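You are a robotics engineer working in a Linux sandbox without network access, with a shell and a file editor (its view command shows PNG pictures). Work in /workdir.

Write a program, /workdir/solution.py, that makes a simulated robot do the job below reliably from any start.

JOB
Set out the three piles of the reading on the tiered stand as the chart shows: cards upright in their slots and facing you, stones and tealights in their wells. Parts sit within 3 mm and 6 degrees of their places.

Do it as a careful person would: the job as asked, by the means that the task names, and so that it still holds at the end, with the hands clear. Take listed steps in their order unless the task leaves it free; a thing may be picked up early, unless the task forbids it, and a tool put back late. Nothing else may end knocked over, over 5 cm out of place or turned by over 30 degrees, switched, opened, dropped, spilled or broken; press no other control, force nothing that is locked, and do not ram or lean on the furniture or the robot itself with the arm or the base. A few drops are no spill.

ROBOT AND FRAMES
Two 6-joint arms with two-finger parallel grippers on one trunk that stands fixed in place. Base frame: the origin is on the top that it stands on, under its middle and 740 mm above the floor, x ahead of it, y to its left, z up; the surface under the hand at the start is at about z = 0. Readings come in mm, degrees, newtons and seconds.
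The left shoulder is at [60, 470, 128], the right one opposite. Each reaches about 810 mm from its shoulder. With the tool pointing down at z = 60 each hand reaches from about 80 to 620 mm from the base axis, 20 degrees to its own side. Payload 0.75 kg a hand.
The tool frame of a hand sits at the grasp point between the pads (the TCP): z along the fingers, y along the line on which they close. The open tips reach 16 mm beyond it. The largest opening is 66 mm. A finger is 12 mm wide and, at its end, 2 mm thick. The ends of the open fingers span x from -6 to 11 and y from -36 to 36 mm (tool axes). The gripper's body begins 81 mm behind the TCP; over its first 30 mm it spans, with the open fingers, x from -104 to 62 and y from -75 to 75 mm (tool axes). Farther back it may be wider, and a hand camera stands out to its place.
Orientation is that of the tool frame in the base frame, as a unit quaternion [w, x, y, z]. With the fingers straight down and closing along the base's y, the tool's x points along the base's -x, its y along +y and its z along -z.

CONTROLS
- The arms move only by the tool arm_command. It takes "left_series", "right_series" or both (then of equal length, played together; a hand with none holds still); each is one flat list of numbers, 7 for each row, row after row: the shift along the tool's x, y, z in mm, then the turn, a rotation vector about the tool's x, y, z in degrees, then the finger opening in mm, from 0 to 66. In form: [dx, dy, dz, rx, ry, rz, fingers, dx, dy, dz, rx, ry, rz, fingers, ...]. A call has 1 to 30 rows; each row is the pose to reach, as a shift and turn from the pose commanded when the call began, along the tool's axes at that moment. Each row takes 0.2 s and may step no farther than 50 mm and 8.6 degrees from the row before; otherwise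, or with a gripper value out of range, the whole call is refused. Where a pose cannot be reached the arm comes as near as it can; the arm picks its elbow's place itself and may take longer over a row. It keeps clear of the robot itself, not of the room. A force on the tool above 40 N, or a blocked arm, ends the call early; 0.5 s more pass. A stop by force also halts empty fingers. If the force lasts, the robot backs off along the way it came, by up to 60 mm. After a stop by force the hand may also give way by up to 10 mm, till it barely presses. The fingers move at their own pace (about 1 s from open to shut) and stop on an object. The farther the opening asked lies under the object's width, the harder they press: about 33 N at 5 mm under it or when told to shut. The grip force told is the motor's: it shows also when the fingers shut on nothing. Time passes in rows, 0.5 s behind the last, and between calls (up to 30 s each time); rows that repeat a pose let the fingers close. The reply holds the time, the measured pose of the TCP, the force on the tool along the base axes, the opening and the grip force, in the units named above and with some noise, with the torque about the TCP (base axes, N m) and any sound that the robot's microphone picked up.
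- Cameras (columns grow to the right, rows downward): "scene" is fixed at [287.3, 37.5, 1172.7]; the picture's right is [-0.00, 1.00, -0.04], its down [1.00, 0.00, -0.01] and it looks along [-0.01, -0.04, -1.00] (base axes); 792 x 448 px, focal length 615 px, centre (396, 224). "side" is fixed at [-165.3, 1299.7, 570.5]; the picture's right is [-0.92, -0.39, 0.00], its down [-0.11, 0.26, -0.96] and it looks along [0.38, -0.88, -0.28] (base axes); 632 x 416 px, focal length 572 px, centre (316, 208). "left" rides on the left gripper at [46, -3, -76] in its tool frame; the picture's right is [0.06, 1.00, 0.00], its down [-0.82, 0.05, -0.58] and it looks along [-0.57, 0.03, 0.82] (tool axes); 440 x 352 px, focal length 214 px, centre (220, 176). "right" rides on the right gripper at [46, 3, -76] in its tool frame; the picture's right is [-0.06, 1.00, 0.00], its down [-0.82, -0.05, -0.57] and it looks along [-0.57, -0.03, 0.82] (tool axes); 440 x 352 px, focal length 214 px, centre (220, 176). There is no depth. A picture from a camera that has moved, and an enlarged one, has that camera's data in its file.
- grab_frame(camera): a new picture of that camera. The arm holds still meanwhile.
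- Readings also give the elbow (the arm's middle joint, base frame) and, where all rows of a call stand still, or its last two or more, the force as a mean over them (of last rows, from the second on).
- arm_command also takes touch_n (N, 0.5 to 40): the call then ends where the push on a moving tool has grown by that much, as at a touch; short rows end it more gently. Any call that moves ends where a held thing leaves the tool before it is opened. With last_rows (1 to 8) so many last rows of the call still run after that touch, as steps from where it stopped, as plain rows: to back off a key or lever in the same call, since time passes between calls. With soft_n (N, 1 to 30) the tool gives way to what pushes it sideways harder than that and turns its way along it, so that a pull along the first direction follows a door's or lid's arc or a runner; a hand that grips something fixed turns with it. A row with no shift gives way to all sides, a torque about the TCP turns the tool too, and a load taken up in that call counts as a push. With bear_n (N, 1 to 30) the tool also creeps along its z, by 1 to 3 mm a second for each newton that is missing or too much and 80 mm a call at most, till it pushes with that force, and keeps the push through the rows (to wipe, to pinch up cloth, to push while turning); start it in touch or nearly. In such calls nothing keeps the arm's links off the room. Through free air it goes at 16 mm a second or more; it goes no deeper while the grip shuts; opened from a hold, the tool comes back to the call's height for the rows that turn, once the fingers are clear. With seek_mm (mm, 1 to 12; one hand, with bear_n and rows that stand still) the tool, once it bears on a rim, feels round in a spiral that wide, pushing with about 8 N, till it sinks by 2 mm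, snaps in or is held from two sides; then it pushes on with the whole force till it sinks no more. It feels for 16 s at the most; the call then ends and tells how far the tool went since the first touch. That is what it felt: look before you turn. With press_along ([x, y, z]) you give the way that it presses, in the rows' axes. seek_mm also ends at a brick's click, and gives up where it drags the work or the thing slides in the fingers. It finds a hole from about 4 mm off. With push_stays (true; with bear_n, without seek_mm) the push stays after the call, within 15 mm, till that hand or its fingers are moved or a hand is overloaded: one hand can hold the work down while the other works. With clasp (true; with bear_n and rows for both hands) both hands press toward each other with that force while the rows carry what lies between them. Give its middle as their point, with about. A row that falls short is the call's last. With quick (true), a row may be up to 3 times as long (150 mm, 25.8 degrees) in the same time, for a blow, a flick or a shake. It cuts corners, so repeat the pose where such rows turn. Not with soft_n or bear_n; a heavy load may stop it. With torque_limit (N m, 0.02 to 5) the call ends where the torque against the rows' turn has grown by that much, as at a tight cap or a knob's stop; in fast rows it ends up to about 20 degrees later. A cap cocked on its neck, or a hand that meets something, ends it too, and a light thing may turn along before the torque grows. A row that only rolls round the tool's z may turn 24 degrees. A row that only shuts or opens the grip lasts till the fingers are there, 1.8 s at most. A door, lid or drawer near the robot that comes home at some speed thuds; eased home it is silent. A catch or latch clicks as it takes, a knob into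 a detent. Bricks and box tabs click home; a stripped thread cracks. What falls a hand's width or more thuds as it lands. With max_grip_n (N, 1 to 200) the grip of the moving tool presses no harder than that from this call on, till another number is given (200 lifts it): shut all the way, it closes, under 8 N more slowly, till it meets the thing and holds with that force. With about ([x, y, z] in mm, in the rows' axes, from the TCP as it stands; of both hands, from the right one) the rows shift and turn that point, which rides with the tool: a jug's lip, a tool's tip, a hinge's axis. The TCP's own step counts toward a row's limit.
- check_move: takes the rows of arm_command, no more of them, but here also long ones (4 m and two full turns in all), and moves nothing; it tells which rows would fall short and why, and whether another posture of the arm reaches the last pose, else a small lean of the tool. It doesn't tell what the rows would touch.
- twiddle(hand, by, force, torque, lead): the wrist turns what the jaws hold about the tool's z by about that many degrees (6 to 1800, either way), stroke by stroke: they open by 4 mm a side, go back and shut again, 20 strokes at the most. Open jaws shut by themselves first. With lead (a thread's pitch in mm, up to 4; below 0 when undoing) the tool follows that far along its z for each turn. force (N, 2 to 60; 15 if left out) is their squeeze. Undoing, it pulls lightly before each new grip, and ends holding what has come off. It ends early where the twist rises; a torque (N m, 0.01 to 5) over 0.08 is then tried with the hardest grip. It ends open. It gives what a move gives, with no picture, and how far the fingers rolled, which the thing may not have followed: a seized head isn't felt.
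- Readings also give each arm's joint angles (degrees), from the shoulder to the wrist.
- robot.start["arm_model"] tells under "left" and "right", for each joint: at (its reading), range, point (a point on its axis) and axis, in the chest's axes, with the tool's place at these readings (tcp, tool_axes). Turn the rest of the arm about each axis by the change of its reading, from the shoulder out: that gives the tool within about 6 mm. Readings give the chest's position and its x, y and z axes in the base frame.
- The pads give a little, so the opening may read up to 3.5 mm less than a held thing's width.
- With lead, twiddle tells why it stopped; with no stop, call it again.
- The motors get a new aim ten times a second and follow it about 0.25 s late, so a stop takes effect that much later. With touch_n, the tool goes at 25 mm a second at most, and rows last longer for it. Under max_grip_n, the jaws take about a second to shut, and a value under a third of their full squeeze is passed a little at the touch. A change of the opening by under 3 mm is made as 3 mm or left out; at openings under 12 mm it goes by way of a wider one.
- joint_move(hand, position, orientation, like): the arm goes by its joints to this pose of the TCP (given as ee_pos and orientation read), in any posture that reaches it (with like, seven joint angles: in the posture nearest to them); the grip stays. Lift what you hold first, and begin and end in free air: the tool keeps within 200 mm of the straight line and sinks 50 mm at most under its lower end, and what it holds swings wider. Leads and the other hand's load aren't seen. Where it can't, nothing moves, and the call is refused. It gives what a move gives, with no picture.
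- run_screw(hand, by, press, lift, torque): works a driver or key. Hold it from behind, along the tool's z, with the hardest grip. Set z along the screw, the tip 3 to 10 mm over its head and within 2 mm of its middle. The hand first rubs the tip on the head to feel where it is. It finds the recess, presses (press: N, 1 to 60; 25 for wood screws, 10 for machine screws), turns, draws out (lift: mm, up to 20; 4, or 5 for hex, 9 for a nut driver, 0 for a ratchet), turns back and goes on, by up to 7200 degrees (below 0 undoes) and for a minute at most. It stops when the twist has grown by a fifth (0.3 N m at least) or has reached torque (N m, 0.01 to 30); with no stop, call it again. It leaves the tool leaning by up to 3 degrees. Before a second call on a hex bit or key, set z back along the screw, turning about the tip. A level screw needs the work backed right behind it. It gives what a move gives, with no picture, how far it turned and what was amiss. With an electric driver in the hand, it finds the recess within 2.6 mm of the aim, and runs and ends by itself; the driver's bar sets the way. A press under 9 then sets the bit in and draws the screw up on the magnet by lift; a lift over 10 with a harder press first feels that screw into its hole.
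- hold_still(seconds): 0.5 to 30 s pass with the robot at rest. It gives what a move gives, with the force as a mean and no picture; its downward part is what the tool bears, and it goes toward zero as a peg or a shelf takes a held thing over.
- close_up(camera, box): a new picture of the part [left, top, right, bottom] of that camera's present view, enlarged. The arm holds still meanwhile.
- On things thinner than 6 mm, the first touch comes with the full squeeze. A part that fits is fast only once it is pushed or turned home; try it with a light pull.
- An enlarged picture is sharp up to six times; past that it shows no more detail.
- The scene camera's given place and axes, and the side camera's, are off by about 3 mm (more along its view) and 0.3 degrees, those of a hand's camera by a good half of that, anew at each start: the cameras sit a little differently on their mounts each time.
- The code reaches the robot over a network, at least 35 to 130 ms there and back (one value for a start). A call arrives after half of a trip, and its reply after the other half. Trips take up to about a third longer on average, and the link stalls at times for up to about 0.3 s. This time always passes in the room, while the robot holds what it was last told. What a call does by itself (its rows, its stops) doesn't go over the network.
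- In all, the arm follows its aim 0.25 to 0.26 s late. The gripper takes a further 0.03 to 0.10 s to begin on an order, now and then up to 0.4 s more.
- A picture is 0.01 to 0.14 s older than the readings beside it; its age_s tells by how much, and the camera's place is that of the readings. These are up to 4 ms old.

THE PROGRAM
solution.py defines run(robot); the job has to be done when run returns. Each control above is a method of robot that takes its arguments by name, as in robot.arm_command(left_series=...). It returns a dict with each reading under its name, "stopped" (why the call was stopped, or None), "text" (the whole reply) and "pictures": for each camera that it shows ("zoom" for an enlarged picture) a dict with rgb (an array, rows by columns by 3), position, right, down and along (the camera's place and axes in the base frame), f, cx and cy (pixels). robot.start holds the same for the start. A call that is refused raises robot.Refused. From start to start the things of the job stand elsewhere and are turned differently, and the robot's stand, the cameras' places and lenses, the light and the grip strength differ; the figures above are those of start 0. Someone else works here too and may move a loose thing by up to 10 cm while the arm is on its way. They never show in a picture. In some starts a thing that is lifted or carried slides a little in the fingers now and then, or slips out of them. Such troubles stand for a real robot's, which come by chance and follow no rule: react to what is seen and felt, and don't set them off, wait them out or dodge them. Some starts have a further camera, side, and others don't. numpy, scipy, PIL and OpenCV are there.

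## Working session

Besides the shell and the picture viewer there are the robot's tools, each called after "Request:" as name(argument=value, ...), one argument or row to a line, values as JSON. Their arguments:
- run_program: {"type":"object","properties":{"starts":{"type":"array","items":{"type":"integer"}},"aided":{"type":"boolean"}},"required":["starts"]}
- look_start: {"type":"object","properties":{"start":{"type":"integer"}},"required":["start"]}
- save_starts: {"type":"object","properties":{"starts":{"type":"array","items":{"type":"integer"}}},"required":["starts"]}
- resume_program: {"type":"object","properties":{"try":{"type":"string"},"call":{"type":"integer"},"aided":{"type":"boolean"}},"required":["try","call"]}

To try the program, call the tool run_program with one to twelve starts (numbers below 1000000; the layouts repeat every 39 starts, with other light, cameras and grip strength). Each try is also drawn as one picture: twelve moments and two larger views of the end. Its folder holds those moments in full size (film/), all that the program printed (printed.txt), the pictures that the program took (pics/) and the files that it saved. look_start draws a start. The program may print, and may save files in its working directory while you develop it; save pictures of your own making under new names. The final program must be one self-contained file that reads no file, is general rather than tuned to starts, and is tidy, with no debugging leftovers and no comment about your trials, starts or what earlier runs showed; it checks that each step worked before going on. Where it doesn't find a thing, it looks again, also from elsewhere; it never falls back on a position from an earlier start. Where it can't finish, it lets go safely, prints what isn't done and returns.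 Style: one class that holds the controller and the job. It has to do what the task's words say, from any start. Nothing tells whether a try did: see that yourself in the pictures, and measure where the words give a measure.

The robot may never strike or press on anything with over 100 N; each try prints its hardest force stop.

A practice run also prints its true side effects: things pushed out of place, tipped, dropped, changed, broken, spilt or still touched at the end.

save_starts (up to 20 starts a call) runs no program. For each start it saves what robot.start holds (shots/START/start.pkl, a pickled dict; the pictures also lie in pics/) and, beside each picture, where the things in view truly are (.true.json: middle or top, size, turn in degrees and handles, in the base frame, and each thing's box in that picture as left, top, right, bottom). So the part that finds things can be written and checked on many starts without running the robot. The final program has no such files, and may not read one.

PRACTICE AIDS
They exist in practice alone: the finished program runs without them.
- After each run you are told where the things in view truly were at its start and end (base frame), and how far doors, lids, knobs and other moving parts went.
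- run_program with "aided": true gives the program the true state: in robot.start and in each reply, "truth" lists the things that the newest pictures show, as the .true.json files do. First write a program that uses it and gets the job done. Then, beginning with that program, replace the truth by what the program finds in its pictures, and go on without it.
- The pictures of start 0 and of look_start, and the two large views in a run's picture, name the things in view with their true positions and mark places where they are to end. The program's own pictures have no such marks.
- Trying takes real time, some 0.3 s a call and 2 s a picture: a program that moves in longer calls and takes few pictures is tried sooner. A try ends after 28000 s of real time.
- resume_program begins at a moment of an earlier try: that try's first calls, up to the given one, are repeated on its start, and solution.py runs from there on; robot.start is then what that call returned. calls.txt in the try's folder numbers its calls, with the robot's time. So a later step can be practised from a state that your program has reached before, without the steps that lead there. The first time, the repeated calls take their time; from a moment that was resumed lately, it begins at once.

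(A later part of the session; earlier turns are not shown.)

Request:
run_program(
  starts=[2,11,12,14,15,16,17,25,26,19],
  aided=true,
)

```text
start 2: the program ran to its end; ended at 2099 s after 1260 calls; force stops 0; side effects: none; picture: runs/022_start2/film.png
truly, at the start (base frame, mm): moon card middle [312.0, -345.0, 82.0], turned -90.0 degrees; flame card middle [282.0, 345.0, 82.0], turned -90.0 degrees; leaf card middle [382.0, 345.0, 82.0], turned -90.0 degrees; heart card middle [432.0, -345.0, 82.0], turned -90.0 degrees; sun card middle [252.0, -345.0, 82.0], turned -90.0 degrees; star card middle [432.0, 345.0, 82.0], turned -90.0 degrees; river card middle [332.0, 345.0, 82.0], turned -90.0 degrees; key card middle [372.0, -345.0, 82.0], turned -90.0 degrees; feather card middle [232.0, 345.0, 82.0], turned -90.0 degrees; jade marker middle [421.0, -215.0, 30.0], turned 62.0 degrees; yellow tealight middle [177.0, 236.0, 17.0], turned -1.0 degrees; rose quartz marker middle [375.0, 248.0, 30.0], turned -118.0 degrees; teal tealight middle [243.0, -237.0, 17.0], turned 90.0 degrees; lapis marker middle [445.0, 158.0, 30.0], turned -10.0 degrees; pink tealight middle [441.0, -157.0, 17.0], turned 15.0 degrees; tiered stand middle [291.0, 0.0, 46.0], turned -90.0 degrees
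truly, at the end (base frame, mm): moon card middle [371.0, 119.0, 138.0], turned -90.0 degrees; flame card middle [372.0, -1.0, 138.0], turned -90.0 degrees; leaf card middle [371.0, -119.0, 138.0], turned -90.0 degrees; heart card middle [329.0, 120.0, 113.0], turned -90.0 degrees; sun card middle [329.0, 1.0, 113.0], turned -90.0 degrees; star card middle [329.0, -119.0, 113.0], turned -90.0 degrees; river card middle [287.0, 119.0, 88.0], turned -90.0 degrees; key card middle [288.0, 0.0, 88.0], turned -90.0 degrees; feather card middle [287.0, -118.0, 88.0], turned -90.0 degrees; jade marker middle [226.0, 148.0, 40.0], turned 61.0 degrees; yellow tealight middle [227.0, 92.0, 30.0], turned 48.0 degrees; rose quartz marker middle [226.0, 30.0, 40.0], turned -134.0 degrees; teal tealight middle [227.0, -26.0, 30.0], turned 129.0 degrees; lapis marker middle [225.0, -87.0, 40.0], turned 33.0 degrees; pink tealight middle [226.0, -144.0, 30.0], turned 62.0 degrees; sun cloth middle [439.0, 564.0, 25.0], its own corners [[325.0, 579.0, 54.0], [368.0, 530.0, 1.0], [598.0, 545.0, 15.0], [463.0, 706.0, 12.0]], 31% lying open
The reading is set out.
calls 1260 pics 277 t 2099 real 1735 cpu 78

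start 11: the program ran to its end; ended at 1735 s after 865 calls; force stops 0; side effects: none; picture: runs/022_start11/film.png
truly, at the start (base frame, mm): moon card middle [312.0, -345.0, 82.0], turned -90.0 degrees; flame card middle [282.0, 345.0, 82.0], turned -90.0 degrees; leaf card middle [382.0, 345.0, 82.0], turned -90.0 degrees; heart card middle [432.0, -345.0, 82.0], turned -90.0 degrees; sun card middle [252.0, -345.0, 82.0], turned -90.0 degrees; star card middle [432.0, 345.0, 82.0], turned -90.0 degrees; river card middle [332.0, 345.0, 82.0], turned -90.0 degrees; key card middle [372.0, -345.0, 82.0], turned -90.0 degrees; feather card middle [232.0, 345.0, 82.0], turned -90.0 degrees; jade marker middle [438.0, -79.0, 30.0], turned -27.0 degrees; yellow tealight middle [270.0, 235.0, 17.0], turned -35.0 degrees; rose quartz marker middle [197.0, 252.0, 30.0], turned -147.0 degrees; teal tealight middle [338.0, -233.0, 17.0], turned 50.0 degrees; lapis marker middle [408.0, 218.0, 30.0], turned -92.0 degrees; pink tealight middle [448.0, -257.0, 17.0], turned -18.0 degrees; tiered stand middle [291.0, 0.0, 46.0], turned -90.0 degrees
truly, at the end (base frame, mm): moon card middle [371.0, 120.0, 138.0], turned -90.0 degrees; flame card middle [371.0, 2.0, 138.0], turned -90.0 degrees; leaf card middle [371.0, -117.0, 138.0], turned -90.0 degrees; heart card middle [329.0, 119.0, 113.0], turned -90.0 degrees; sun card middle [335.0, -1.0, 113.0], turned -90.0 degrees; star card middle [329.0, -118.0, 113.0], turned -90.0 degrees; river card middle [287.0, 118.0, 88.0], turned -90.0 degrees; key card middle [287.0, 2.0, 88.0], turned -90.0 degrees; feather card middle [287.0, -116.0, 88.0], turned -90.0 degrees; jade marker middle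 [225.0, 149.0, 40.0], turned -73.0 degrees; yellow tealight middle [226.0, 92.0, 30.0], turned -33.0 degrees; rose quartz marker middle [226.0, 30.0, 40.0], turned -132.0 degrees; teal tealight middle [226.0, -27.0, 30.0], turned 67.0 degrees; lapis marker middle [226.0, -87.0, 40.0], turned -43.0 degrees; pink tealight middle [226.0, -144.0, 30.0], turned 53.0 degrees; sun cloth middle [439.0, 564.0, 25.0], its own corners [[325.0, 579.0, 54.0], [368.0, 530.0, 1.0], [598.0, 545.0, 15.0], [463.0, 706.0, 12.0]], 31% lying open
Not done: the middle card of pile 2
calls 865 pics 214 t 1735 real 1316 cpu 58

start 12: the program ran to its end; ended at 2104 s after 1159 calls; force stops 0; side effects: none; picture: runs/022_start12/film.png
truly, at the start (base frame, mm): moon card middle [312.0, -345.0, 82.0], turned -90.0 degrees; flame card middle [282.0, 345.0, 82.0], turned -90.0 degrees; leaf card middle [382.0, 345.0, 82.0], turned -90.0 degrees; heart card middle [432.0, -345.0, 82.0], turned -90.0 degrees; sun card middle [252.0, -345.0, 82.0], turned -90.0 degrees; star card middle [432.0, 345.0, 82.0], turned -90.0 degrees; river card middle [332.0, 345.0, 82.0], turned -90.0 degrees; key card middle [372.0, -345.0, 82.0], turned -90.0 degrees; feather card middle [232.0, 345.0, 82.0], turned -90.0 degrees; jade marker middle [326.0, -456.0, 15.0], turned 18.0 degrees; yellow tealight middle [323.0, 237.0, 17.0], turned 90.0 degrees; rose quartz marker middle [171.0, 238.0, 30.0], turned 108.0 degrees; teal tealight middle [303.0, -252.0, 17.0], turned 164.0 degrees; lapis marker middle [438.0, 27.0, 30.0], turned -94.0 degrees; pink tealight middle [441.0, -75.0, 17.0], turned -150.0 degrees; sun cloth middle [439.0, 564.0, 25.0], its own corners [[325.0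, 579.0, 54.0], [368.0, 530.0, 1.0], [598.0, 545.0, 15.0], [463.0, 706.0, 12.0]], 31% lying open
truly, at the end (base frame, mm): moon card middle [371.0, 118.0, 138.0], turned -90.0 degrees; flame card middle [371.0, 1.0, 138.0], turned -90.0 degrees; leaf card middle [371.0, -118.0, 138.0], turned -90.0 degrees; heart card middle [329.0, 119.0, 113.0], turned -90.0 degrees; sun card middle [329.0, -1.0, 113.0], turned -90.0 degrees; star card middle [329.0, -118.0, 113.0], turned -90.0 degrees; river card middle [287.0, 119.0, 88.0], turned -90.0 degrees; key card middle [287.0, 0.0, 88.0], turned -90.0 degrees; feather card middle [287.0, -117.0, 88.0], turned -90.0 degrees; jade marker middle [227.0, 149.0, 40.0], turned -149.0 degrees; yellow tealight middle [225.0, 92.0, 30.0], turned 86.0 degrees; rose quartz marker middle [226.0, 30.0, 40.0], turned 90.0 degrees; teal tealight middle [226.0, -28.0, 30.0], turned -123.0 degrees; lapis marker middle [227.0, -87.0, 40.0], turned 140.0 degrees; pink tealight middle [226.0, -144.0, 30.0], turned -86.0 degrees; tiered stand middle [290.0, 0.0, 46.0], turned -90.0 degrees
Traceback (most recent call last):
  File "solution.py", line 2099, in debug_run
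    try: f(j)
         ~^^^
  File "solution.py", line 2102, in <lambda>
    def run(robot): debug_run(robot,lambda j:j.lay_out())
                                             ~~~~~~~~~^^
  File "solution.py", line 2002, in lay_out
    self.inspect()
    ~~~~~~~~~~~~^^
  File "solution.py", line 1990, in inspect
    self.locate(thing)
    ~~~~~~~~~~~^^^^^^^
  File "solution.py", line 1905, in locate
    self.measure_card(arm, thing)
    ~~~~~~~~~~~~~~~~~^^^^^^^^^^^^
  File "solution.py", line 1473, in measure_card
    self.see_card(arm, card)
    ~~~~~~~~~~~~~^^^^^^^^^^^
  File "solution.py", line 1453, in see_card
    view = self.look(arm)
  File "solution.py", line 1160, in look
    return self.view(self.robot.grab_frame(camera=camera)["pictures"][camera], arm)
                     ~~~~~~~~~~~~~~~~~~~~~^^^^^^^^^^^^^^^
  File "solution.py", line 2035, in f
    if s.t>s.limit: raise KeyError('budget')
                    ^^^^^^^^^^^^^^^^^^^^^^^^
KeyError: 'budget'

calls 1160 pics 258 t 2104 real 1681 cpu 76

start 14: the program ran to its end; ended at 2103 s after 1265 calls; force stops 0; side effects: none; picture: runs/022_start14/film.png
truly, at the start (base frame, mm): moon card middle [312.0, -345.0, 82.0], turned -90.0 degrees; flame card middle [282.0, 345.0, 82.0], turned -90.0 degrees; leaf card middle [382.0, 345.0, 82.0], turned -90.0 degrees; heart card middle [432.0, -345.0, 82.0], turned -90.0 degrees; sun card middle [252.0, -345.0, 82.0], turned -90.0 degrees; star card middle [432.0, 345.0, 82.0], turned -90.0 degrees; river card middle [332.0, 345.0, 82.0], turned -90.0 degrees; key card middle [372.0, -345.0, 82.0], turned -90.0 degrees; feather card middle [232.0, 345.0, 82.0], turned -90.0 degrees; jade marker middle [375.0, -251.0, 30.0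], turned -168.0 degrees; yellow tealight middle [356.0, 263.0, 17.0], turned -6.0 degrees; rose quartz marker middle [287.0, 457.0, 14.0], turned 6.0 degrees; teal tealight middle [230.0, -233.0, 17.0], turned 36.0 degrees; lapis marker middle [442.0, 38.0, 30.0], turned -140.0 degrees; pink tealight middle [431.0, -39.0, 17.0], turned -7.0 degrees; sun cloth middle [439.0, 564.0, 25.0], its own corners [[325.0, 579.0, 54.0], [368.0, 530.0, 1.0], [598.0, 545.0, 15.0], [463.0, 706.0, 12.0]], 31% lying open
truly, at the end (base frame, mm): moon card middle [371.0, 118.0, 138.0], turned -90.0 degrees; flame card middle [371.0, 2.0, 138.0], turned -90.0 degrees; leaf card middle [372.0, -119.0, 138.0], turned -90.0 degrees; heart card middle [329.0, 118.0, 113.0], turned -90.0 degrees; sun card middle [330.0, 1.0, 113.0], turned -90.0 degrees; star card middle [330.0, -118.0, 113.0], turned -90.0 degrees; river card middle [287.0, 118.0, 88.0], turned -90.0 degrees; key card middle [288.0, -1.0, 88.0], turned -90.0 degrees; feather card middle [288.0, -119.0, 88.0], turned -90.0 degrees; jade marker middle [226.0, 150.0, 40.0], turned 47.0 degrees; yellow tealight middle [226.0, 90.0, 30.0], turned 33.0 degrees; rose quartz marker middle [226.0, 32.0, 40.0], turned -96.0 degrees; teal tealight middle [226.0, -28.0, 30.0], turned 81.0 degrees; lapis marker middle [227.0, -88.0, 40.0], turned -95.0 degrees; pink tealight middle [226.0, -145.0, 30.0], turned -137.0 degrees; sun cloth middle [439.0, 564.0, 25.0], its own corners [[325.0, 579.0, 54.0], [368.0, 530.0, 1.0], [598.0, 545.0, 15.0], [463.0, 706.0, 12.0]], 31% lying open
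Traceback (most recent call last):
  File "solution.py", line 2099, in debug_run
    try: f(j)
         ~^^^
  File "solution.py", line 2102, in <lambda>
    def run(robot): debug_run(robot,lambda j:j.lay_out())
                                             ~~~~~~~~~^^
  File "solution.py", line 2002, in lay_out
    self.inspect()
    ~~~~~~~~~~~~^^
  File "solution.py", line 1990, in inspect
    self.locate(thing)
    ~~~~~~~~~~~^^^^^^^
  File "solution.py", line 1905, in locate
    self.measure_card(arm, thing)
    ~~~~~~~~~~~~~~~~~^^^^^^^^^^^^
  File "solution.py", line 1472, in measure_card
    if self.face(arm, points, wishes, distances, skip=[card]):
       ~~~~~~~~~^^^^^^^^^^^^^^^^^^^^^^^^^^^^^^^^^^^^^^^^^^^^^
  File "solution.py", line 1213, in face
    self.travel(arm, q, WIDEST)
    ~~~~~~~~~~~^^^^^^^^^^^^^^^^
  File "solution.py", line 1084, in travel
    self.play(arm, path, width)
    ~~~~~~~~~^^^^^^^^^^^^^^^^^^
  File "solution.py", line 1026, in play
    self.send(arm, poses[first:first + 30])
    ~~~~~~~~~^^^^^^^^^^^^^^^^^^^^^^^^^^^^^^
  File "solution.py", line 1002, in send
    reply = self.take(self.robot.arm_command(
                      ~~~~~~~~~~~~~~~~~~~~~~^
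  File "solution.py", line 2035, in f
    if s.t>s.limit: raise KeyError('budget')
                    ^^^^^^^^^^^^^^^^^^^^^^^^
KeyError: 'budget'

calls 1266 pics 307 t 2103 real 1747 cpu 98

start 15: the program ran to its end; ended at 1566 s after 804 calls; force stops 0; side effects: none; picture: runs/022_start15/film.png
truly, at the start (base frame, mm): moon card middle [312.0, -345.0, 82.0], turned -90.0 degrees; flame card middle [282.0, 345.0, 82.0], turned -90.0 degrees; leaf card middle [382.0, 345.0, 82.0], turned -90.0 degrees; heart card middle [432.0, -345.0, 82.0], turned -90.0 degrees; sun card middle [252.0, -345.0, 82.0], turned -90.0 degrees; star card middle [432.0, 345.0, 82.0], turned -90.0 degrees; river card middle [332.0, 345.0, 82.0], turned -90.0 degrees; key card middle [372.0, -345.0, 82.0], turned -90.0 degrees; feather card middle [232.0, 345.0, 82.0], turned -90.0 degrees; jade marker middle [493.0, -74.0, 14.0], turned 85.0 degrees; yellow tealight middle [305.0, 227.0, 17.0], turned -139.0 degrees; rose quartz marker middle [215.0, 243.0, 30.0], turned -163.0 degrees; teal tealight middle [243.0, -237.0, 17.0], turned 90.0 degrees; lapis marker middle [427.0, 75.0, 30.0], turned 87.0 degrees; pink tealight middle [427.0, -240.0, 17.0], turned 90.0 degrees; tiered stand middle [291.0, 0.0, 46.0], turned -90.0 degrees
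truly, at the end (base frame, mm): moon card middle [371.0, 118.0, 138.0], turned -90.0 degrees; flame card middle [371.0, 2.0, 138.0], turned -90.0 degrees; leaf card middle [371.0, -118.0, 138.0], turned -90.0 degrees; heart card middle [329.0, 118.0, 113.0], turned -90.0 degrees; sun card middle [329.0, -1.0, 113.0], turned -90.0 degrees; star card middle [330.0, -119.0, 113.0], turned -90.0 degrees; river card middle [287.0, 118.0, 88.0], turned -90.0 degrees; key card middle [287.0, -1.0, 88.0], turned -90.0 degrees; feather card middle [287.0, -118.0, 88.0], turned -90.0 degrees; jade marker middle [226.0, 149.0, 40.0], turned 59.0 degrees; yellow tealight middle [226.0, 90.0, 30.0], turned -173.0 degrees; rose quartz marker middle [226.0, 31.0, 40.0], turned -175.0 degrees; teal tealight middle [226.0, -28.0, 30.0], turned 5.0 degrees; lapis marker middle [226.0, -88.0, 40.0], turned 164.0 degrees; pink tealight middle [226.0, -146.0, 30.0], turned 116.0 degrees; sun cloth middle [439.0, 564.0, 25.0], its own corners [[325.0, 579.0, 54.0], [368.0, 530.0, 1.0], [598.0, 545.0, 15.0], [463.0, 706.0, 12.0]], 31% lying open
The reading is set out.
calls 804 pics 199 t 1566 real 1190 cpu 55

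start 16: the program ran to its end; ended at 2103 s after 1327 calls; force stops 0; side effects: none; picture: runs/022_start16/film.png
truly, at the start (base frame, mm): moon card middle [312.0, -345.0, 82.0], turned -90.0 degrees; flame card middle [282.0, 345.0, 82.0], turned -90.0 degrees; leaf card middle [382.0, 345.0, 82.0], turned -90.0 degrees; heart card middle [432.0, -345.0, 82.0], turned -90.0 degrees; sun card middle [252.0, -345.0, 82.0], turned -90.0 degrees; star card middle [432.0, 345.0, 82.0], turned -90.0 degrees; river card middle [332.0, 345.0, 82.0], turned -90.0 degrees; key card middle [372.0, -345.0, 82.0], turned -90.0 degrees; feather card middle [232.0, 345.0, 82.0], turned -90.0 degrees; jade marker middle [243.0, -222.0, 30.0], turned 20.0 degrees; yellow tealight middle [309.0, 223.0, 17.0], turned 71.0 degrees; rose quartz marker middle [202.0, 244.0, 30.0], turned -115.0 degrees; teal tealight middle [439.0, -141.0, 17.0], turned -56.0 degrees; lapis marker middle [496.0, 143.0, 21.0], turned 117.0 degrees; pink tealight middle [457.0, -236.0, 17.0], turned -80.0 degrees; sun cloth middle [439.0, 564.0, 25.0], its own corners [[325.0, 579.0, 54.0], [368.0, 530.0, 1.0], [598.0, 545.0, 15.0], [463.0, 706.0, 12.0]], 31% lying open
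truly, at the end (base frame, mm): moon card middle [371.0, 118.0, 138.0], turned -90.0 degrees; flame card middle [371.0, 1.0, 138.0], turned -90.0 degrees; leaf card middle [371.0, -118.0, 138.0], turned -90.0 degrees; heart card middle [329.0, 116.0, 113.0], turned -90.0 degrees; sun card middle [329.0, -1.0, 113.0], turned -90.0 degrees; star card middle [329.0, -118.0, 113.0], turned -90.0 degrees; river card middle [287.0, 119.0, 88.0], turned -90.0 degrees; key card middle [288.0, 0.0, 88.0], turned -90.0 degrees; feather card middle [287.0, -117.0, 88.0], turned -90.0 degrees; jade marker middle [226.0, 148.0, 40.0], turned 84.0 degrees; yellow tealight middle [226.0, 90.0, 30.0], turned 76.0 degrees; rose quartz marker middle [226.0, 30.0, 40.0], turned -88.0 degrees; teal tealight middle [225.0, -26.0, 30.0], turned -173.0 degrees; lapis marker middle [226.0, -89.0, 40.0], turned 15.0 degrees; pink tealight middle [225.0, -144.0, 30.0], turned -63.0 degrees; tiered stand middle [290.0, 0.0, 46.0], turned -90.0 degrees
Traceback (most recent call last):
  File "solution.py", line 2099, in debug_run
    try: f(j)
         ~^^^
  File "solution.py", line 2102, in <lambda>
    def run(robot): debug_run(robot,lambda j:j.lay_out())
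                                             ~~~~~~~~~^^
  File "solution.py", line 2002, in lay_out
    self.inspect()
    ~~~~~~~~~~~~^^
  File "solution.py", line 1980, in inspect
    self.park(arm)
    ~~~~~~~~~^^^^^
  File "solution.py", line 1146, in park
    self.travel(arm, rest)
    ~~~~~~~~~~~^^^^^^^^^^^
  File "solution.py", line 1084, in travel
    self.play(arm, path, width)
    ~~~~~~~~~^^^^^^^^^^^^^^^^^^
  File "solution.py", line 1026, in play
    self.send(arm, poses[first:first + 30])
    ~~~~~~~~~^^^^^^^^^^^^^^^^^^^^^^^^^^^^^^
  File "solution.py", line 1002, in send
    reply = self.take(self.robot.arm_command(
                      ~~~~~~~~~~~~~~~~~~~~~~^
  File "solution.py", line 2035, in f
    if s.t>s.limit: raise KeyError('budget')
                    ^^^^^^^^^^^^^^^^^^^^^^^^
KeyError: 'budget'

calls 1328 pics 269 t 2102 real 1741 cpu 65

start 17: the program ran to its end; ended at 2101 s after 1857 calls; force stops 0; side effects: spread heart is still touched; picture: runs/022_start17/film.png
truly, at the start (base frame, mm): moon card middle [312.0, -345.0, 82.0], turned -90.0 degrees; flame card middle [282.0, 345.0, 82.0], turned -90.0 degrees; leaf card middle [382.0, 345.0, 82.0], turned -90.0 degrees; heart card middle [432.0, -345.0, 82.0], turned -90.0 degrees; sun card middle [252.0, -345.0, 82.0], turned -90.0 degrees; star card middle [432.0, 345.0, 82.0], turned -90.0 degrees; river card middle [332.0, 345.0, 82.0], turned -90.0 degrees; key card middle [372.0, -345.0, 82.0], turned -90.0 degrees; feather card middle [232.0, 345.0, 82.0], turned -90.0 degrees; jade marker middle [229.0, -228.0, 30.0], turned -161.0 degrees; yellow tealight middle [359.0, 241.0, 17.0], turned 150.0 degrees; rose quartz marker middle [266.0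, 248.0, 30.0], turned 61.0 degrees; teal tealight middle [430.0, -174.0, 17.0], turned -102.0 degrees; lapis marker middle [438.0, -11.0, 30.0], turned -110.0 degrees; pink tealight middle [462.0, -253.0, 15.0], turned 68.0 degrees; sun cloth middle [439.0, 564.0, 25.0], its own corners [[325.0, 579.0, 54.0], [368.0, 530.0, 1.0], [599.0, 545.0, 15.0], [464.0, 706.0, 12.0]], 31% lying open
truly, at the end (base frame, mm): moon card middle [367.0, 119.0, 138.0], turned -90.0 degrees; flame card middle [283.0, 344.0, 82.0], turned -90.0 degrees; leaf card middle [401.0, 37.0, 72.0], turned -91.0 degrees; heart card middle [331.0, 111.0, 129.0], turned -90.0 degrees; sun card middle [253.0, -346.0, 82.0], turned -90.0 degrees; star card middle [433.0, 344.0, 82.0], turned -90.0 degrees; river card middle [333.0, 344.0, 82.0], turned -90.0 degrees; key card middle [373.0, -346.0, 82.0], turned -90.0 degrees; feather card middle [233.0, 344.0, 82.0], turned -90.0 degrees; jade marker middle [227.0, 149.0, 40.0], turned -91.0 degrees; yellow tealight middle [227.0, 89.0, 30.0], turned 130.0 degrees; rose quartz marker middle [226.0, 30.0, 40.0], turned 41.0 degrees; teal tealight middle [226.0, -27.0, 30.0], turned -160.0 degrees; lapis marker middle [226.0, -87.0, 40.0], turned 142.0 degrees; pink tealight middle [226.0, -145.0, 30.0], turned 127.0 degrees; tiered stand middle [291.0, -1.0, 46.0], turned -90.0 degrees
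the top card of pile 3 does not go in
the top card of pile 3 does not go in
the top card of pile 3 does not go in
the top card of pile 3 does not go in
the top card of pile 3 does not go in
the top card of pile 3 does not go in
the left arm was stopped in row 18 (left hand): the held thing left the tool; the commanded pose is now the measured one
the top card of pile 3 is not where it was
the top card of pile 3 is not where it was
the middle card of pile 1 does not go in
the middle card of pile 1 does not go in
35, in f
    if s.t>s.limit: raise KeyError('budget')
                    ^^^^^^^^^^^^^^^^^^^^^^^^
KeyError: 'budget'

During handling of the above exception, another exception occurred:

Traceback (most recent call last):
  File "solution.py", line 2099, in debug_run
    try: f(j)
         ~^^^
  File "solution.py", line 2102, in <lambda>
    def run(robot): debug_run(robot,lambda j:j.lay_out())
                                             ~~~~~~~~~^^
  File "solution.py", line 2001, in lay_out
    self.bring(thing)
    ~~~~~~~~~~^^^^^^^
  File "solution.py", line 1959, in bring
    self.carry(thing, leg)
    ~~~~~~~~~~^^^^^^^^^^^^
  File "solution.py", line 1935, in carry
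    self.free_hand(arm)
    ~~~~~~~~~~~~~~^^^^^
  File "solution.py", line 1945, in free_hand
    self.set_fingers(arm, OPEN_WIDTHS[thing.kind])
    ~~~~~~~~~~~~~~~~^^^^^^^^^^^^^^^^^^^^^^^^^^^^^^
  File "solution.py", line 1136, in set_fingers
    self.send(arm, [arm.command] * (len(widths) + 1), [*widths, arm.asked])
    ~~~~~~~~~^^^^^^^^^^^^^^^^^^^^^^^^^^^^^^^^^^^^^^^^^^^^^^^^^^^^^^^^^^^^^^
  File "solution.py", line 1002, in send
    reply = self.take(self.robot.arm_command(
                      ~~~~~~~~~~~~~~~~~~~~~~^
  File "solution.py", line 2035, in f
    if s.t>s.limit: raise KeyError('budget')
                    ^^^^^^^^^^^^^^^^^^^^^^^^
KeyError: 'budget'

calls 1859 pics 265 t 2101 real 2141 cpu 48

start 25: the program ran to its end; ended at 1843 s after 1165 calls; force stops 0; side effects: none; picture: runs/022_start25/film.png
truly, at the start (base frame, mm): moon card middle [312.0, -395.0, 82.0], turned -90.0 degrees; flame card middle [282.0, 295.0, 82.0], turned -90.0 degrees; leaf card middle [382.0, 295.0, 82.0], turned -90.0 degrees; heart card middle [432.0, -395.0, 82.0], turned -90.0 degrees; sun card middle [252.0, -395.0, 82.0], turned -90.0 degrees; star card middle [432.0, 295.0, 82.0], turned -90.0 degrees; river card middle [332.0, 295.0, 82.0], turned -90.0 degrees; key card middle [372.0, -395.0, 82.0], turned -90.0 degrees; feather card middle [232.0, 295.0, 82.0], turned -90.0 degrees; jade marker middle [347.0, -268.0, 30.0], turned -55.0 degrees; yellow tealight middle [376.0, 186.0, 17.0], turned 54.0 degrees; rose quartz marker middle [199.0, 192.0, 30.0], turned 49.0 degrees; teal tealight middle [444.0, -211.0, 17.0], turned -64.0 degrees; lapis marker middle [526.0, 287.0, 21.0], turned -58.0 degrees; pink tealight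 middle [467.0, -287.0, 14.0], turned 134.0 degrees; sun cloth middle [439.0, 514.0, 25.0], its own corners [[325.0, 529.0, 54.0], [368.0, 480.0, 1.0], [598.0, 495.0, 15.0], [463.0, 656.0, 12.0]], 31% lying open
truly, at the end (base frame, mm): moon card middle [372.0, 69.0, 138.0], turned -90.0 degrees; flame card middle [371.0, -50.0, 138.0], turned -90.0 degrees; leaf card middle [377.0, 294.0, 82.0], turned -90.0 degrees; heart card middle [329.0, 69.0, 113.0], turned -90.0 degrees; sun card middle [329.0, -49.0, 113.0], turned -90.0 degrees; star card middle [330.0, -167.0, 113.0], turned -90.0 degrees; river card middle [287.0, 67.0, 88.0], turned -90.0 degrees; key card middle [287.0, -51.0, 88.0], turned -90.0 degrees; feather card middle [287.0, -167.0, 88.0], turned -90.0 degrees; jade marker middle [226.0, 98.0, 40.0], turned -69.0 degrees; yellow tealight middle [226.0, 41.0, 30.0], turned 42.0 degrees; rose quartz marker middle [226.0, -20.0, 40.0], turned 22.0 degrees; teal tealight middle [226.0, -76.0, 30.0], turned -34.0 degrees; lapis marker middle [226.0, -136.0, 40.0], turned -42.0 degrees; pink tealight middle [227.0, -194.0, 30.0], turned -165.0 degrees; tiered stand middle [291.0, -50.0, 46.0], turned -90.0 degrees
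there is no way to set the top card of pile 3 down as it is held
there is no way to set the top card of pile 3 down as it is held
there is no way to set the top card of pile 3 down as it is held
there is no way to set the top card of pile 3 down as it is held
there is no way to set the top card of pile 3 down as it is held
there is no way to set the top card of pile 3 down as it is held
there is no way to set the top card of pile 3 down as it is held
there is no way to set the top card of pile 3 down as it is held
there is no way to set the top card of pile 3 down as it is held
there is no way to set the top card of pile 3 down as it is held
there is no way to set the top card of pile 3 down as it is held
there is no way to set the top card of pile 3 down as it is held
the blue stone of pile 3 is not where it seemed to be
Traceback (most recent call last):
  File "solution.py", line 2099, in debug_run
    try: f(j)
         ~^^^
  File "solution.py", line 2102, in <lambda>
    def run(robot): debug_run(robot,lambda j:j.lay_out())
                                             ~~~~~~~~~^^
  File "solution.py", line 2002, in lay_out
    self.inspect()
    ~~~~~~~~~~~~^^
  File "solution.py", line 1994, in inspect
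    self.stage("plan", None, thing)
    ~~~~~~~~~~^^^^^^^^^^^^^^^^^^^^^
  File "solution.py", line 2073, in stage
    if leg is None: s.say('== DONE' if t.done else '== NO PLAN',tname(t),r1(middle_of(t.kind,t.pose)-middle_of(t.kind,t.goal.pose)),'true',s.off(t)); return
                                                                            ~~~~~~~~~^^^^^^^^^^^^^^^
  File "solution.py", line 690, in middle_of
    return place(pose, HALF_SIZES[kind][2] * UP)
  File "solution.py", line 106, in place
    return np.asarray(points, float) @ pose[:3, :3].T + pose[:3, 3]
                                       ~~~~^^^^^^^^
TypeError: 'NoneType' object is not subscriptable

calls 1165 pics 238 t 1843 real 1520 cpu 60

start 26: the program ran to its end; ended at 2107 s after 1412 calls; force stops 0; side effects: none; picture: runs/022_start26/film.png
truly, at the start (base frame, mm): moon card middle [312.0, -445.0, 82.0], turned -90.0 degrees; flame card middle [282.0, 245.0, 82.0], turned -90.0 degrees; leaf card middle [382.0, 245.0, 82.0], turned -90.0 degrees; heart card middle [432.0, -445.0, 82.0], turned -90.0 degrees; sun card middle [252.0, -445.0, 82.0], turned -90.0 degrees; star card middle [432.0, 245.0, 82.0], turned -90.0 degrees; river card middle [332.0, 245.0, 82.0], turned -90.0 degrees; key card middle [372.0, -445.0, 82.0], turned -90.0 degrees; feather card middle [232.0, 245.0, 82.0], turned -90.0 degrees; jade marker middle [304.0, -325.0, 30.0], turned -78.0 degrees; yellow tealight middle [323.0, 137.0, 17.0], turned 90.0 degrees; rose quartz marker middle [203.0, 125.0, 30.0], turned -33.0 degrees; teal tealight middle [243.0, -337.0, 17.0], turned 90.0 degrees; lapis marker middle [446.0, -72.0, 30.0], turned 137.0 degrees; pink tealight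 middle [465.0, -255.0, 14.0], turned -75.0 degrees; sun cloth middle [439.0, 464.0, 25.0], its own corners [[325.0, 479.0, 54.0], [368.0, 430.0, 1.0], [599.0, 445.0, 15.0], [464.0, 606.0, 12.0]], 31% lying open
truly, at the end (base frame, mm): moon card middle [371.0, 18.0, 138.0], turned -90.0 degrees; flame card middle [371.0, -100.0, 138.0], turned -90.0 degrees; leaf card middle [371.0, -219.0, 138.0], turned -90.0 degrees; heart card middle [329.0, 18.0, 113.0], turned -90.0 degrees; sun card middle [329.0, -100.0, 113.0], turned -90.0 degrees; star card middle [329.0, -218.0, 113.0], turned -90.0 degrees; river card middle [288.0, 20.0, 88.0], turned -90.0 degrees; key card middle [287.0, -101.0, 88.0], turned -90.0 degrees; feather card middle [287.0, -218.0, 88.0], turned -90.0 degrees; jade marker middle [226.0, 48.0, 40.0], turned 7.0 degrees; yellow tealight middle [226.0, -9.0, 30.0], turned 177.0 degrees; rose quartz marker middle [226.0, -70.0, 40.0], turned 18.0 degrees; teal tealight middle [226.0, -126.0, 30.0], turned 111.0 degrees; lapis marker middle [227.0, -186.0, 40.0], turned -67.0 degrees; pink tealight middle [226.0, -244.0, 30.0], turned -15.0 degrees; tiered stand middle [290.0, -100.0, 46.0], turned -90.0 degrees
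the yellow tealight of pile 1 has been moved
Traceback (most recent call last):
  File "solution.py", line 2099, in debug_run
    try: f(j)
         ~^^^
  File "solution.py", line 2102, in <lambda>
    def run(robot): debug_run(robot,lambda j:j.lay_out())
                                             ~~~~~~~~~^^
  File "solution.py", line 2001, in lay_out
    self.bring(thing)
    ~~~~~~~~~~^^^^^^^
  File "solution.py", line 1959, in bring
    self.carry(thing, leg)
    ~~~~~~~~~~^^^^^^^^^^^^
  File "solution.py", line 1924, in carry
    self.pick(arm, thing, leg.grip)
    ~~~~~~~~~^^^^^^^^^^^^^^^^^^^^^^
  File "solution.py", line 1728, in pick
    self.park(self.other(arm))
    ~~~~~~~~~^^^^^^^^^^^^^^^^^
  File "solution.py", line 1146, in park
    self.travel(arm, rest)
    ~~~~~~~~~~~^^^^^^^^^^^
  File "solution.py", line 1084, in travel
    self.play(arm, path, width)
    ~~~~~~~~~^^^^^^^^^^^^^^^^^^
  File "solution.py", line 1026, in play
    self.send(arm, poses[first:first + 30])
    ~~~~~~~~~^^^^^^^^^^^^^^^^^^^^^^^^^^^^^^
  File "solution.py", line 1002, in send
    reply = self.take(self.robot.arm_command(
                      ~~~~~~~~~~~~~~~~~~~~~~^
  File "solution.py", line 2035, in f
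    if s.t>s.limit: raise KeyError('budget')
                    ^^^^^^^^^^^^^^^^^^^^^^^^
KeyError: 'budget'

calls 1413 pics 293 t 2107 real 1777 cpu 77

start 19: the program ran to its end; ended at 1932 s after 1165 calls; force stops 0; side effects: none; picture: runs/022_start19/film.png
truly, at the start (base frame, mm): moon card middle [312.0, -345.0, 82.0], turned -90.0 degrees; flame card middle [282.0, 345.0, 82.0], turned -90.0 degrees; leaf card middle [382.0, 345.0, 82.0], turned -90.0 degrees; heart card middle [432.0, -345.0, 82.0], turned -90.0 degrees; sun card middle [252.0, -345.0, 82.0], turned -90.0 degrees; star card middle [432.0, 345.0, 82.0], turned -90.0 degrees; river card middle [332.0, 345.0, 82.0], turned -90.0 degrees; key card middle [372.0, -345.0, 82.0], turned -90.0 degrees; feather card middle [232.0, 345.0, 82.0], turned -90.0 degrees; jade marker middle [484.0, -170.0, 14.0], turned -86.0 degrees; yellow tealight middle [323.0, 237.0, 17.0], turned 90.0 degrees; rose quartz marker middle [125.0, 170.0, 15.0], turned -106.0 degrees; teal tealight middle [453.0, -250.0, 17.0], turned -20.0 degrees; lapis marker middle [481.0, 242.0, 21.0], turned 6.0 degrees; pink tealight middle [467.0, -96.0, 14.0], turned 176.0 degrees; sun cloth middle [439.0, 564.0, 25.0], its own corners [[325.0, 579.0, 54.0], [368.0, 530.0, 1.0], [599.0, 545.0, 15.0], [464.0, 706.0, 12.0]], 31% lying open
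truly, at the end (base frame, mm): moon card middle [372.0, 117.0, 138.0], turned -90.0 degrees; flame card middle [372.0, -2.0, 138.0], turned -90.0 degrees; leaf card middle [372.0, -119.0, 138.0], turned -90.0 degrees; heart card middle [330.0, 117.0, 113.0], turned -90.0 degrees; sun card middle [330.0, -1.0, 113.0], turned -90.0 degrees; star card middle [330.0, -117.0, 113.0], turned -90.0 degrees; river card middle [288.0, 117.0, 88.0], turned -90.0 degrees; key card middle [287.0, 1.0, 88.0], turned -90.0 degrees; feather card middle [288.0, -119.0, 88.0], turned -90.0 degrees; jade marker middle [226.0, 150.0, 40.0], turned -60.0 degrees; yellow tealight middle [226.0, 90.0, 30.0], turned -163.0 degrees; rose quartz marker middle [226.0, 30.0, 40.0], turned 86.0 degrees; teal tealight middle [226.0, -28.0, 30.0], turned 42.0 degrees; lapis marker middle [227.0, -88.0, 40.0], turned -45.0 degrees; pink tealight middle [227.0, -144.0, 30.0], turned 55.0 degrees; sun cloth middle [439.0, 564.0, 25.0], its own corners [[325.0, 579.0, 54.0], [368.0, 530.0, 1.0], [599.0, 545.0, 15.0], [464.0, 706.0, 12.0]], 31% lying open
Not done: the yellow tealight of pile 1, the blue stone of pile 3
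calls 1165 pics 266 t 1932 real 1565 cpu 80
```

```bash
cd /workdir && ls && wc -l src/*.py && cat dev/dbg.py && cat dev/n.sh && cat b.sh
```

```text
__pycache__
b.sh
dev
pics
runs
shots
solution.py
src
start0
view
  329 src/a_geom.py
  239 src/b_edges.py
  253 src/c_find.py
  326 src/d_motion.py
  457 src/e_look.py
  281 src/f_handle.py
  132 src/g_job.py
 2017 total


import pickle, time, traceback
np.set_printoptions(suppress=True, precision=1, linewidth=200)
TNAMES={'top card of pile 1':'moon card','middle card of pile 1':'heart card','low card of pile 1':'river card','top card of pile 2':'flame card','middle card of pile 2':'sun card','low card of pile 2':'key card',
 'top card of pile 3':'leaf card','middle card of pile 3':'star card','low card of pile 3':'feather card','green stone':'jade marker','pink stone':'rose quartz marker','blue stone':'lapis marker','yellow tealight':'yellow tealight','teal tealight':'teal tealight','pink tealight':'pink tealight'}
def tname(t): return next(v for k,v in TNAMES.items() if k in t.name)
def r1(x): return np.round(np.asarray(x,float),1)
class Debug(Reading):
    limit=2100
    def __init__(s, robot):
        s.log=[]; s.truth={}; s.calls=-1; s.tag=''; s.t0=time.time(); s.notes=open('notes.txt','w'); s.t=0; s.fresh={}
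        class Spy:
            start=robot.start; Refused=robot.Refused
            def __getattr__(_,n):
                def f(**k):
                    s.calls+=1
                    if s.t>s.limit: raise KeyError('budget')
                    r=getattr(robot,n)(**k); s.t=r.get('t',s.t)
                    if r.get('pictures'): s.fresh={t['name']:t for t in r.get('truth') or []}; s.truth.update(s.fresh)
                    if r.get('stopped') or 'ound' in r['text'].replace('round',''): s.say('REPLY',r.get('stopped'),[l for l in r['text'].split('\n') if 'ound' in l],r.get('left_joint angles'),r.get('right_joint angles'))
                    return r
                return f
        s.calls=0
        super().__init__(Spy())
    def say(s,*a):
        print(f'[{s.calls} t={s.t:.0f} p{len(s.log)-1}]',*a,file=s.notes,flush=True)
    def view(s, picture, arm):
        v=super().view(picture, arm)
        if not any(picture is p for p in s.robot.start['pictures'].values()):
            pic=dict(picture); pic['rgb']=cv2.imencode('.png',picture['rgb'])[1]
            s.log.append(dict(pic=pic,pose=v.pose.copy(),balls=v.balls.astype(np.float32),camera=v.camera,tag=s.tag,t=s.t,call=s.calls,truth=s.fresh,
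               arms=[dict(read_q=a.read_q,error=a.error.copy(),mount=a.mount,base=a.base,tool=a.tool,width=a.width,grip=getattr(a,'grip',None),held=a.held and a.held.name) for a in s.arms],
               things=[dict(name=t.name,kind=t.kind,pose=t.pose,exact=t.exact) for t in s.things],racks=list(s.racks),chart=s.chart,stand=s.stand))
            v.n=len(s.log)-1; v.truth=s.fresh
        return v
    def anchor(s,arm,*a):
        s.say('ANCHOR',arm.name,r1(arm.q-arm.goal) if arm.goal is not None else ''); super().anchor(arm,*a)
    def W(s):
        y0=round(s.mat[1,3]/50)*50
        return frame((291,y0,0))@invert(s.mat)
    def vs(s,thing,pose,truth=None):
        t=(s.fresh if truth is None else truth).get(tname(thing))
        if t is None or pose is None: return 'no truth'
        p=s.W()@pose
        return f"err {r1(middle_of(thing.kind,p)-t['centre'])} tilt {angle_between(p[:3,2],UP):.1f}/{t.get('tilt')}"
    def fitted(s,what,view,thing,fit):
        if what=='scene':
            s.say('   scene',fit.count,round(fit.share,2),np.round(difference(s.mat,fit.pose)[[0,1,5]],2).tolist())
        elif what=='stand':
            s.say('   steady',view.camera,fit.count,round(fit.share,2),r1(difference(view.pose,fit.pose)))
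        else: s.say('   fit',what,tname(thing),view.camera,fit.count,round(fit.share,2),s.vs(thing,fit.pose,view.truth))
    def stage(s,what,arm,*a):
        if what=='plan':
            leg,t=arm,a[0]; s.tag=tname(t)
            if leg is None: s.say('== DONE' if t.done else '== NO PLAN',tname(t),r1(middle_of(t.kind,t.pose)-middle_of(t.kind,t.goal.pose)),'true',s.off(t)); return
            T=t.pose@leg.grip
            s.say('== plan',tname(t),leg.arm.name,round(leg.cost,1),'goal' if leg.target is t.goal else ('stop',r1(leg.target.pose[:3,3]),r1(leg.target.pose[:3,2])),'z',T[:3,2].round(2).tolist(),'at',r1(middle_of(t.kind,t.pose)),'off',r1(middle_of(t.kind,t.pose)-middle_of(t.kind,t.goal.pose)))
        elif what=='shut': s.say('  shut',arm.width,arm.squeeze,'idle',arm.idle_squeeze)
        elif what=='gauged': s.say('  gauged foot-goal',r1(difference(arm.held.goal.pose,arm.tool@invert(arm.aim))[:5]),'sq',arm.squeeze)
        elif what=='down': s.downs=getattr(s,'downs',[])+[f'{a[0]:.1f}/{a[1]:.1f}']
        elif what=='seated': s.say('  seated',*s.downs,r1(difference(arm.held.goal.pose,arm.tool@invert(arm.aim))[:5]),'pad',r1(place(invert(arm.held.goal.pose)@arm.tool@invert(arm.aim),(0,0,128))[0])); s.downs=[]
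        elif what=='toss': s.say('  toss',a[2],'tip',round(a[3],1),'w',arm.width,'lean',round(difference(a[1],a[0].pose)[4],1),'true',s.off(a[0]))
        elif what=='lost':
            s.say('  LOST',tname(a[0]),'tool',r1(arm.tool[:3,3]))
        elif what=='lean': s.say('  lean',round(a[1],1),'true',s.off(a[0]))
        elif what=='off':
            s.say('  off true',s.off(a[0]))
    def off(s,t):
        x=s.fresh.get(tname(t))
        return None if x is None else (r1(x['centre']-middle_of(t.kind,s.W()@t.goal.pose)).tolist(),x.get('tilt'))
    def save(s):
        pickle.dump(dict(log=s.log,stand=s.mat,scene_pose=s.scene_pose,greys=s.greys,start=s.robot.start,things=[{k:(vars(v) if k=='goal' else v) for k,v in vars(t).items()} for t in s.things],error=[a.error for a in s.arms]),open('log.pkl','wb'))
        _print('calls',s.calls,'pics',len(s.log),'t',round(s.t),'real',round(time.time()-s.t0),'cpu',round(time.process_time()))
_print=print
def debug_run(robot,f):
    global print
    j=Debug(robot)
    def print(*a,**k):
        if 'file' not in k: j.say('PRINT',*a)
        _print(*a,**k)
    try: f(j)
    except Exception: _print(traceback.format_exc()[-1500:])
    finally: j.save()
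#!/bin/bash
# notes without the bulk: n.sh run [pattern]
grep -E "${2:-==|PRINT|REPLY|lean|seated|off true}" /workdir/runs/$1*/notes.txt -h | sed 's/np.float64//g; s/  */ /g' | cut -c1-190
#!/bin/bash
cd /workdir; cat src/[a-z]_*.py > solution.py
if [ -n "$1" ]; then cat dev/dbg.py dev/$1.py >> solution.py; fi
python3 -m py_compile solution.py && wc -l solution.py
```

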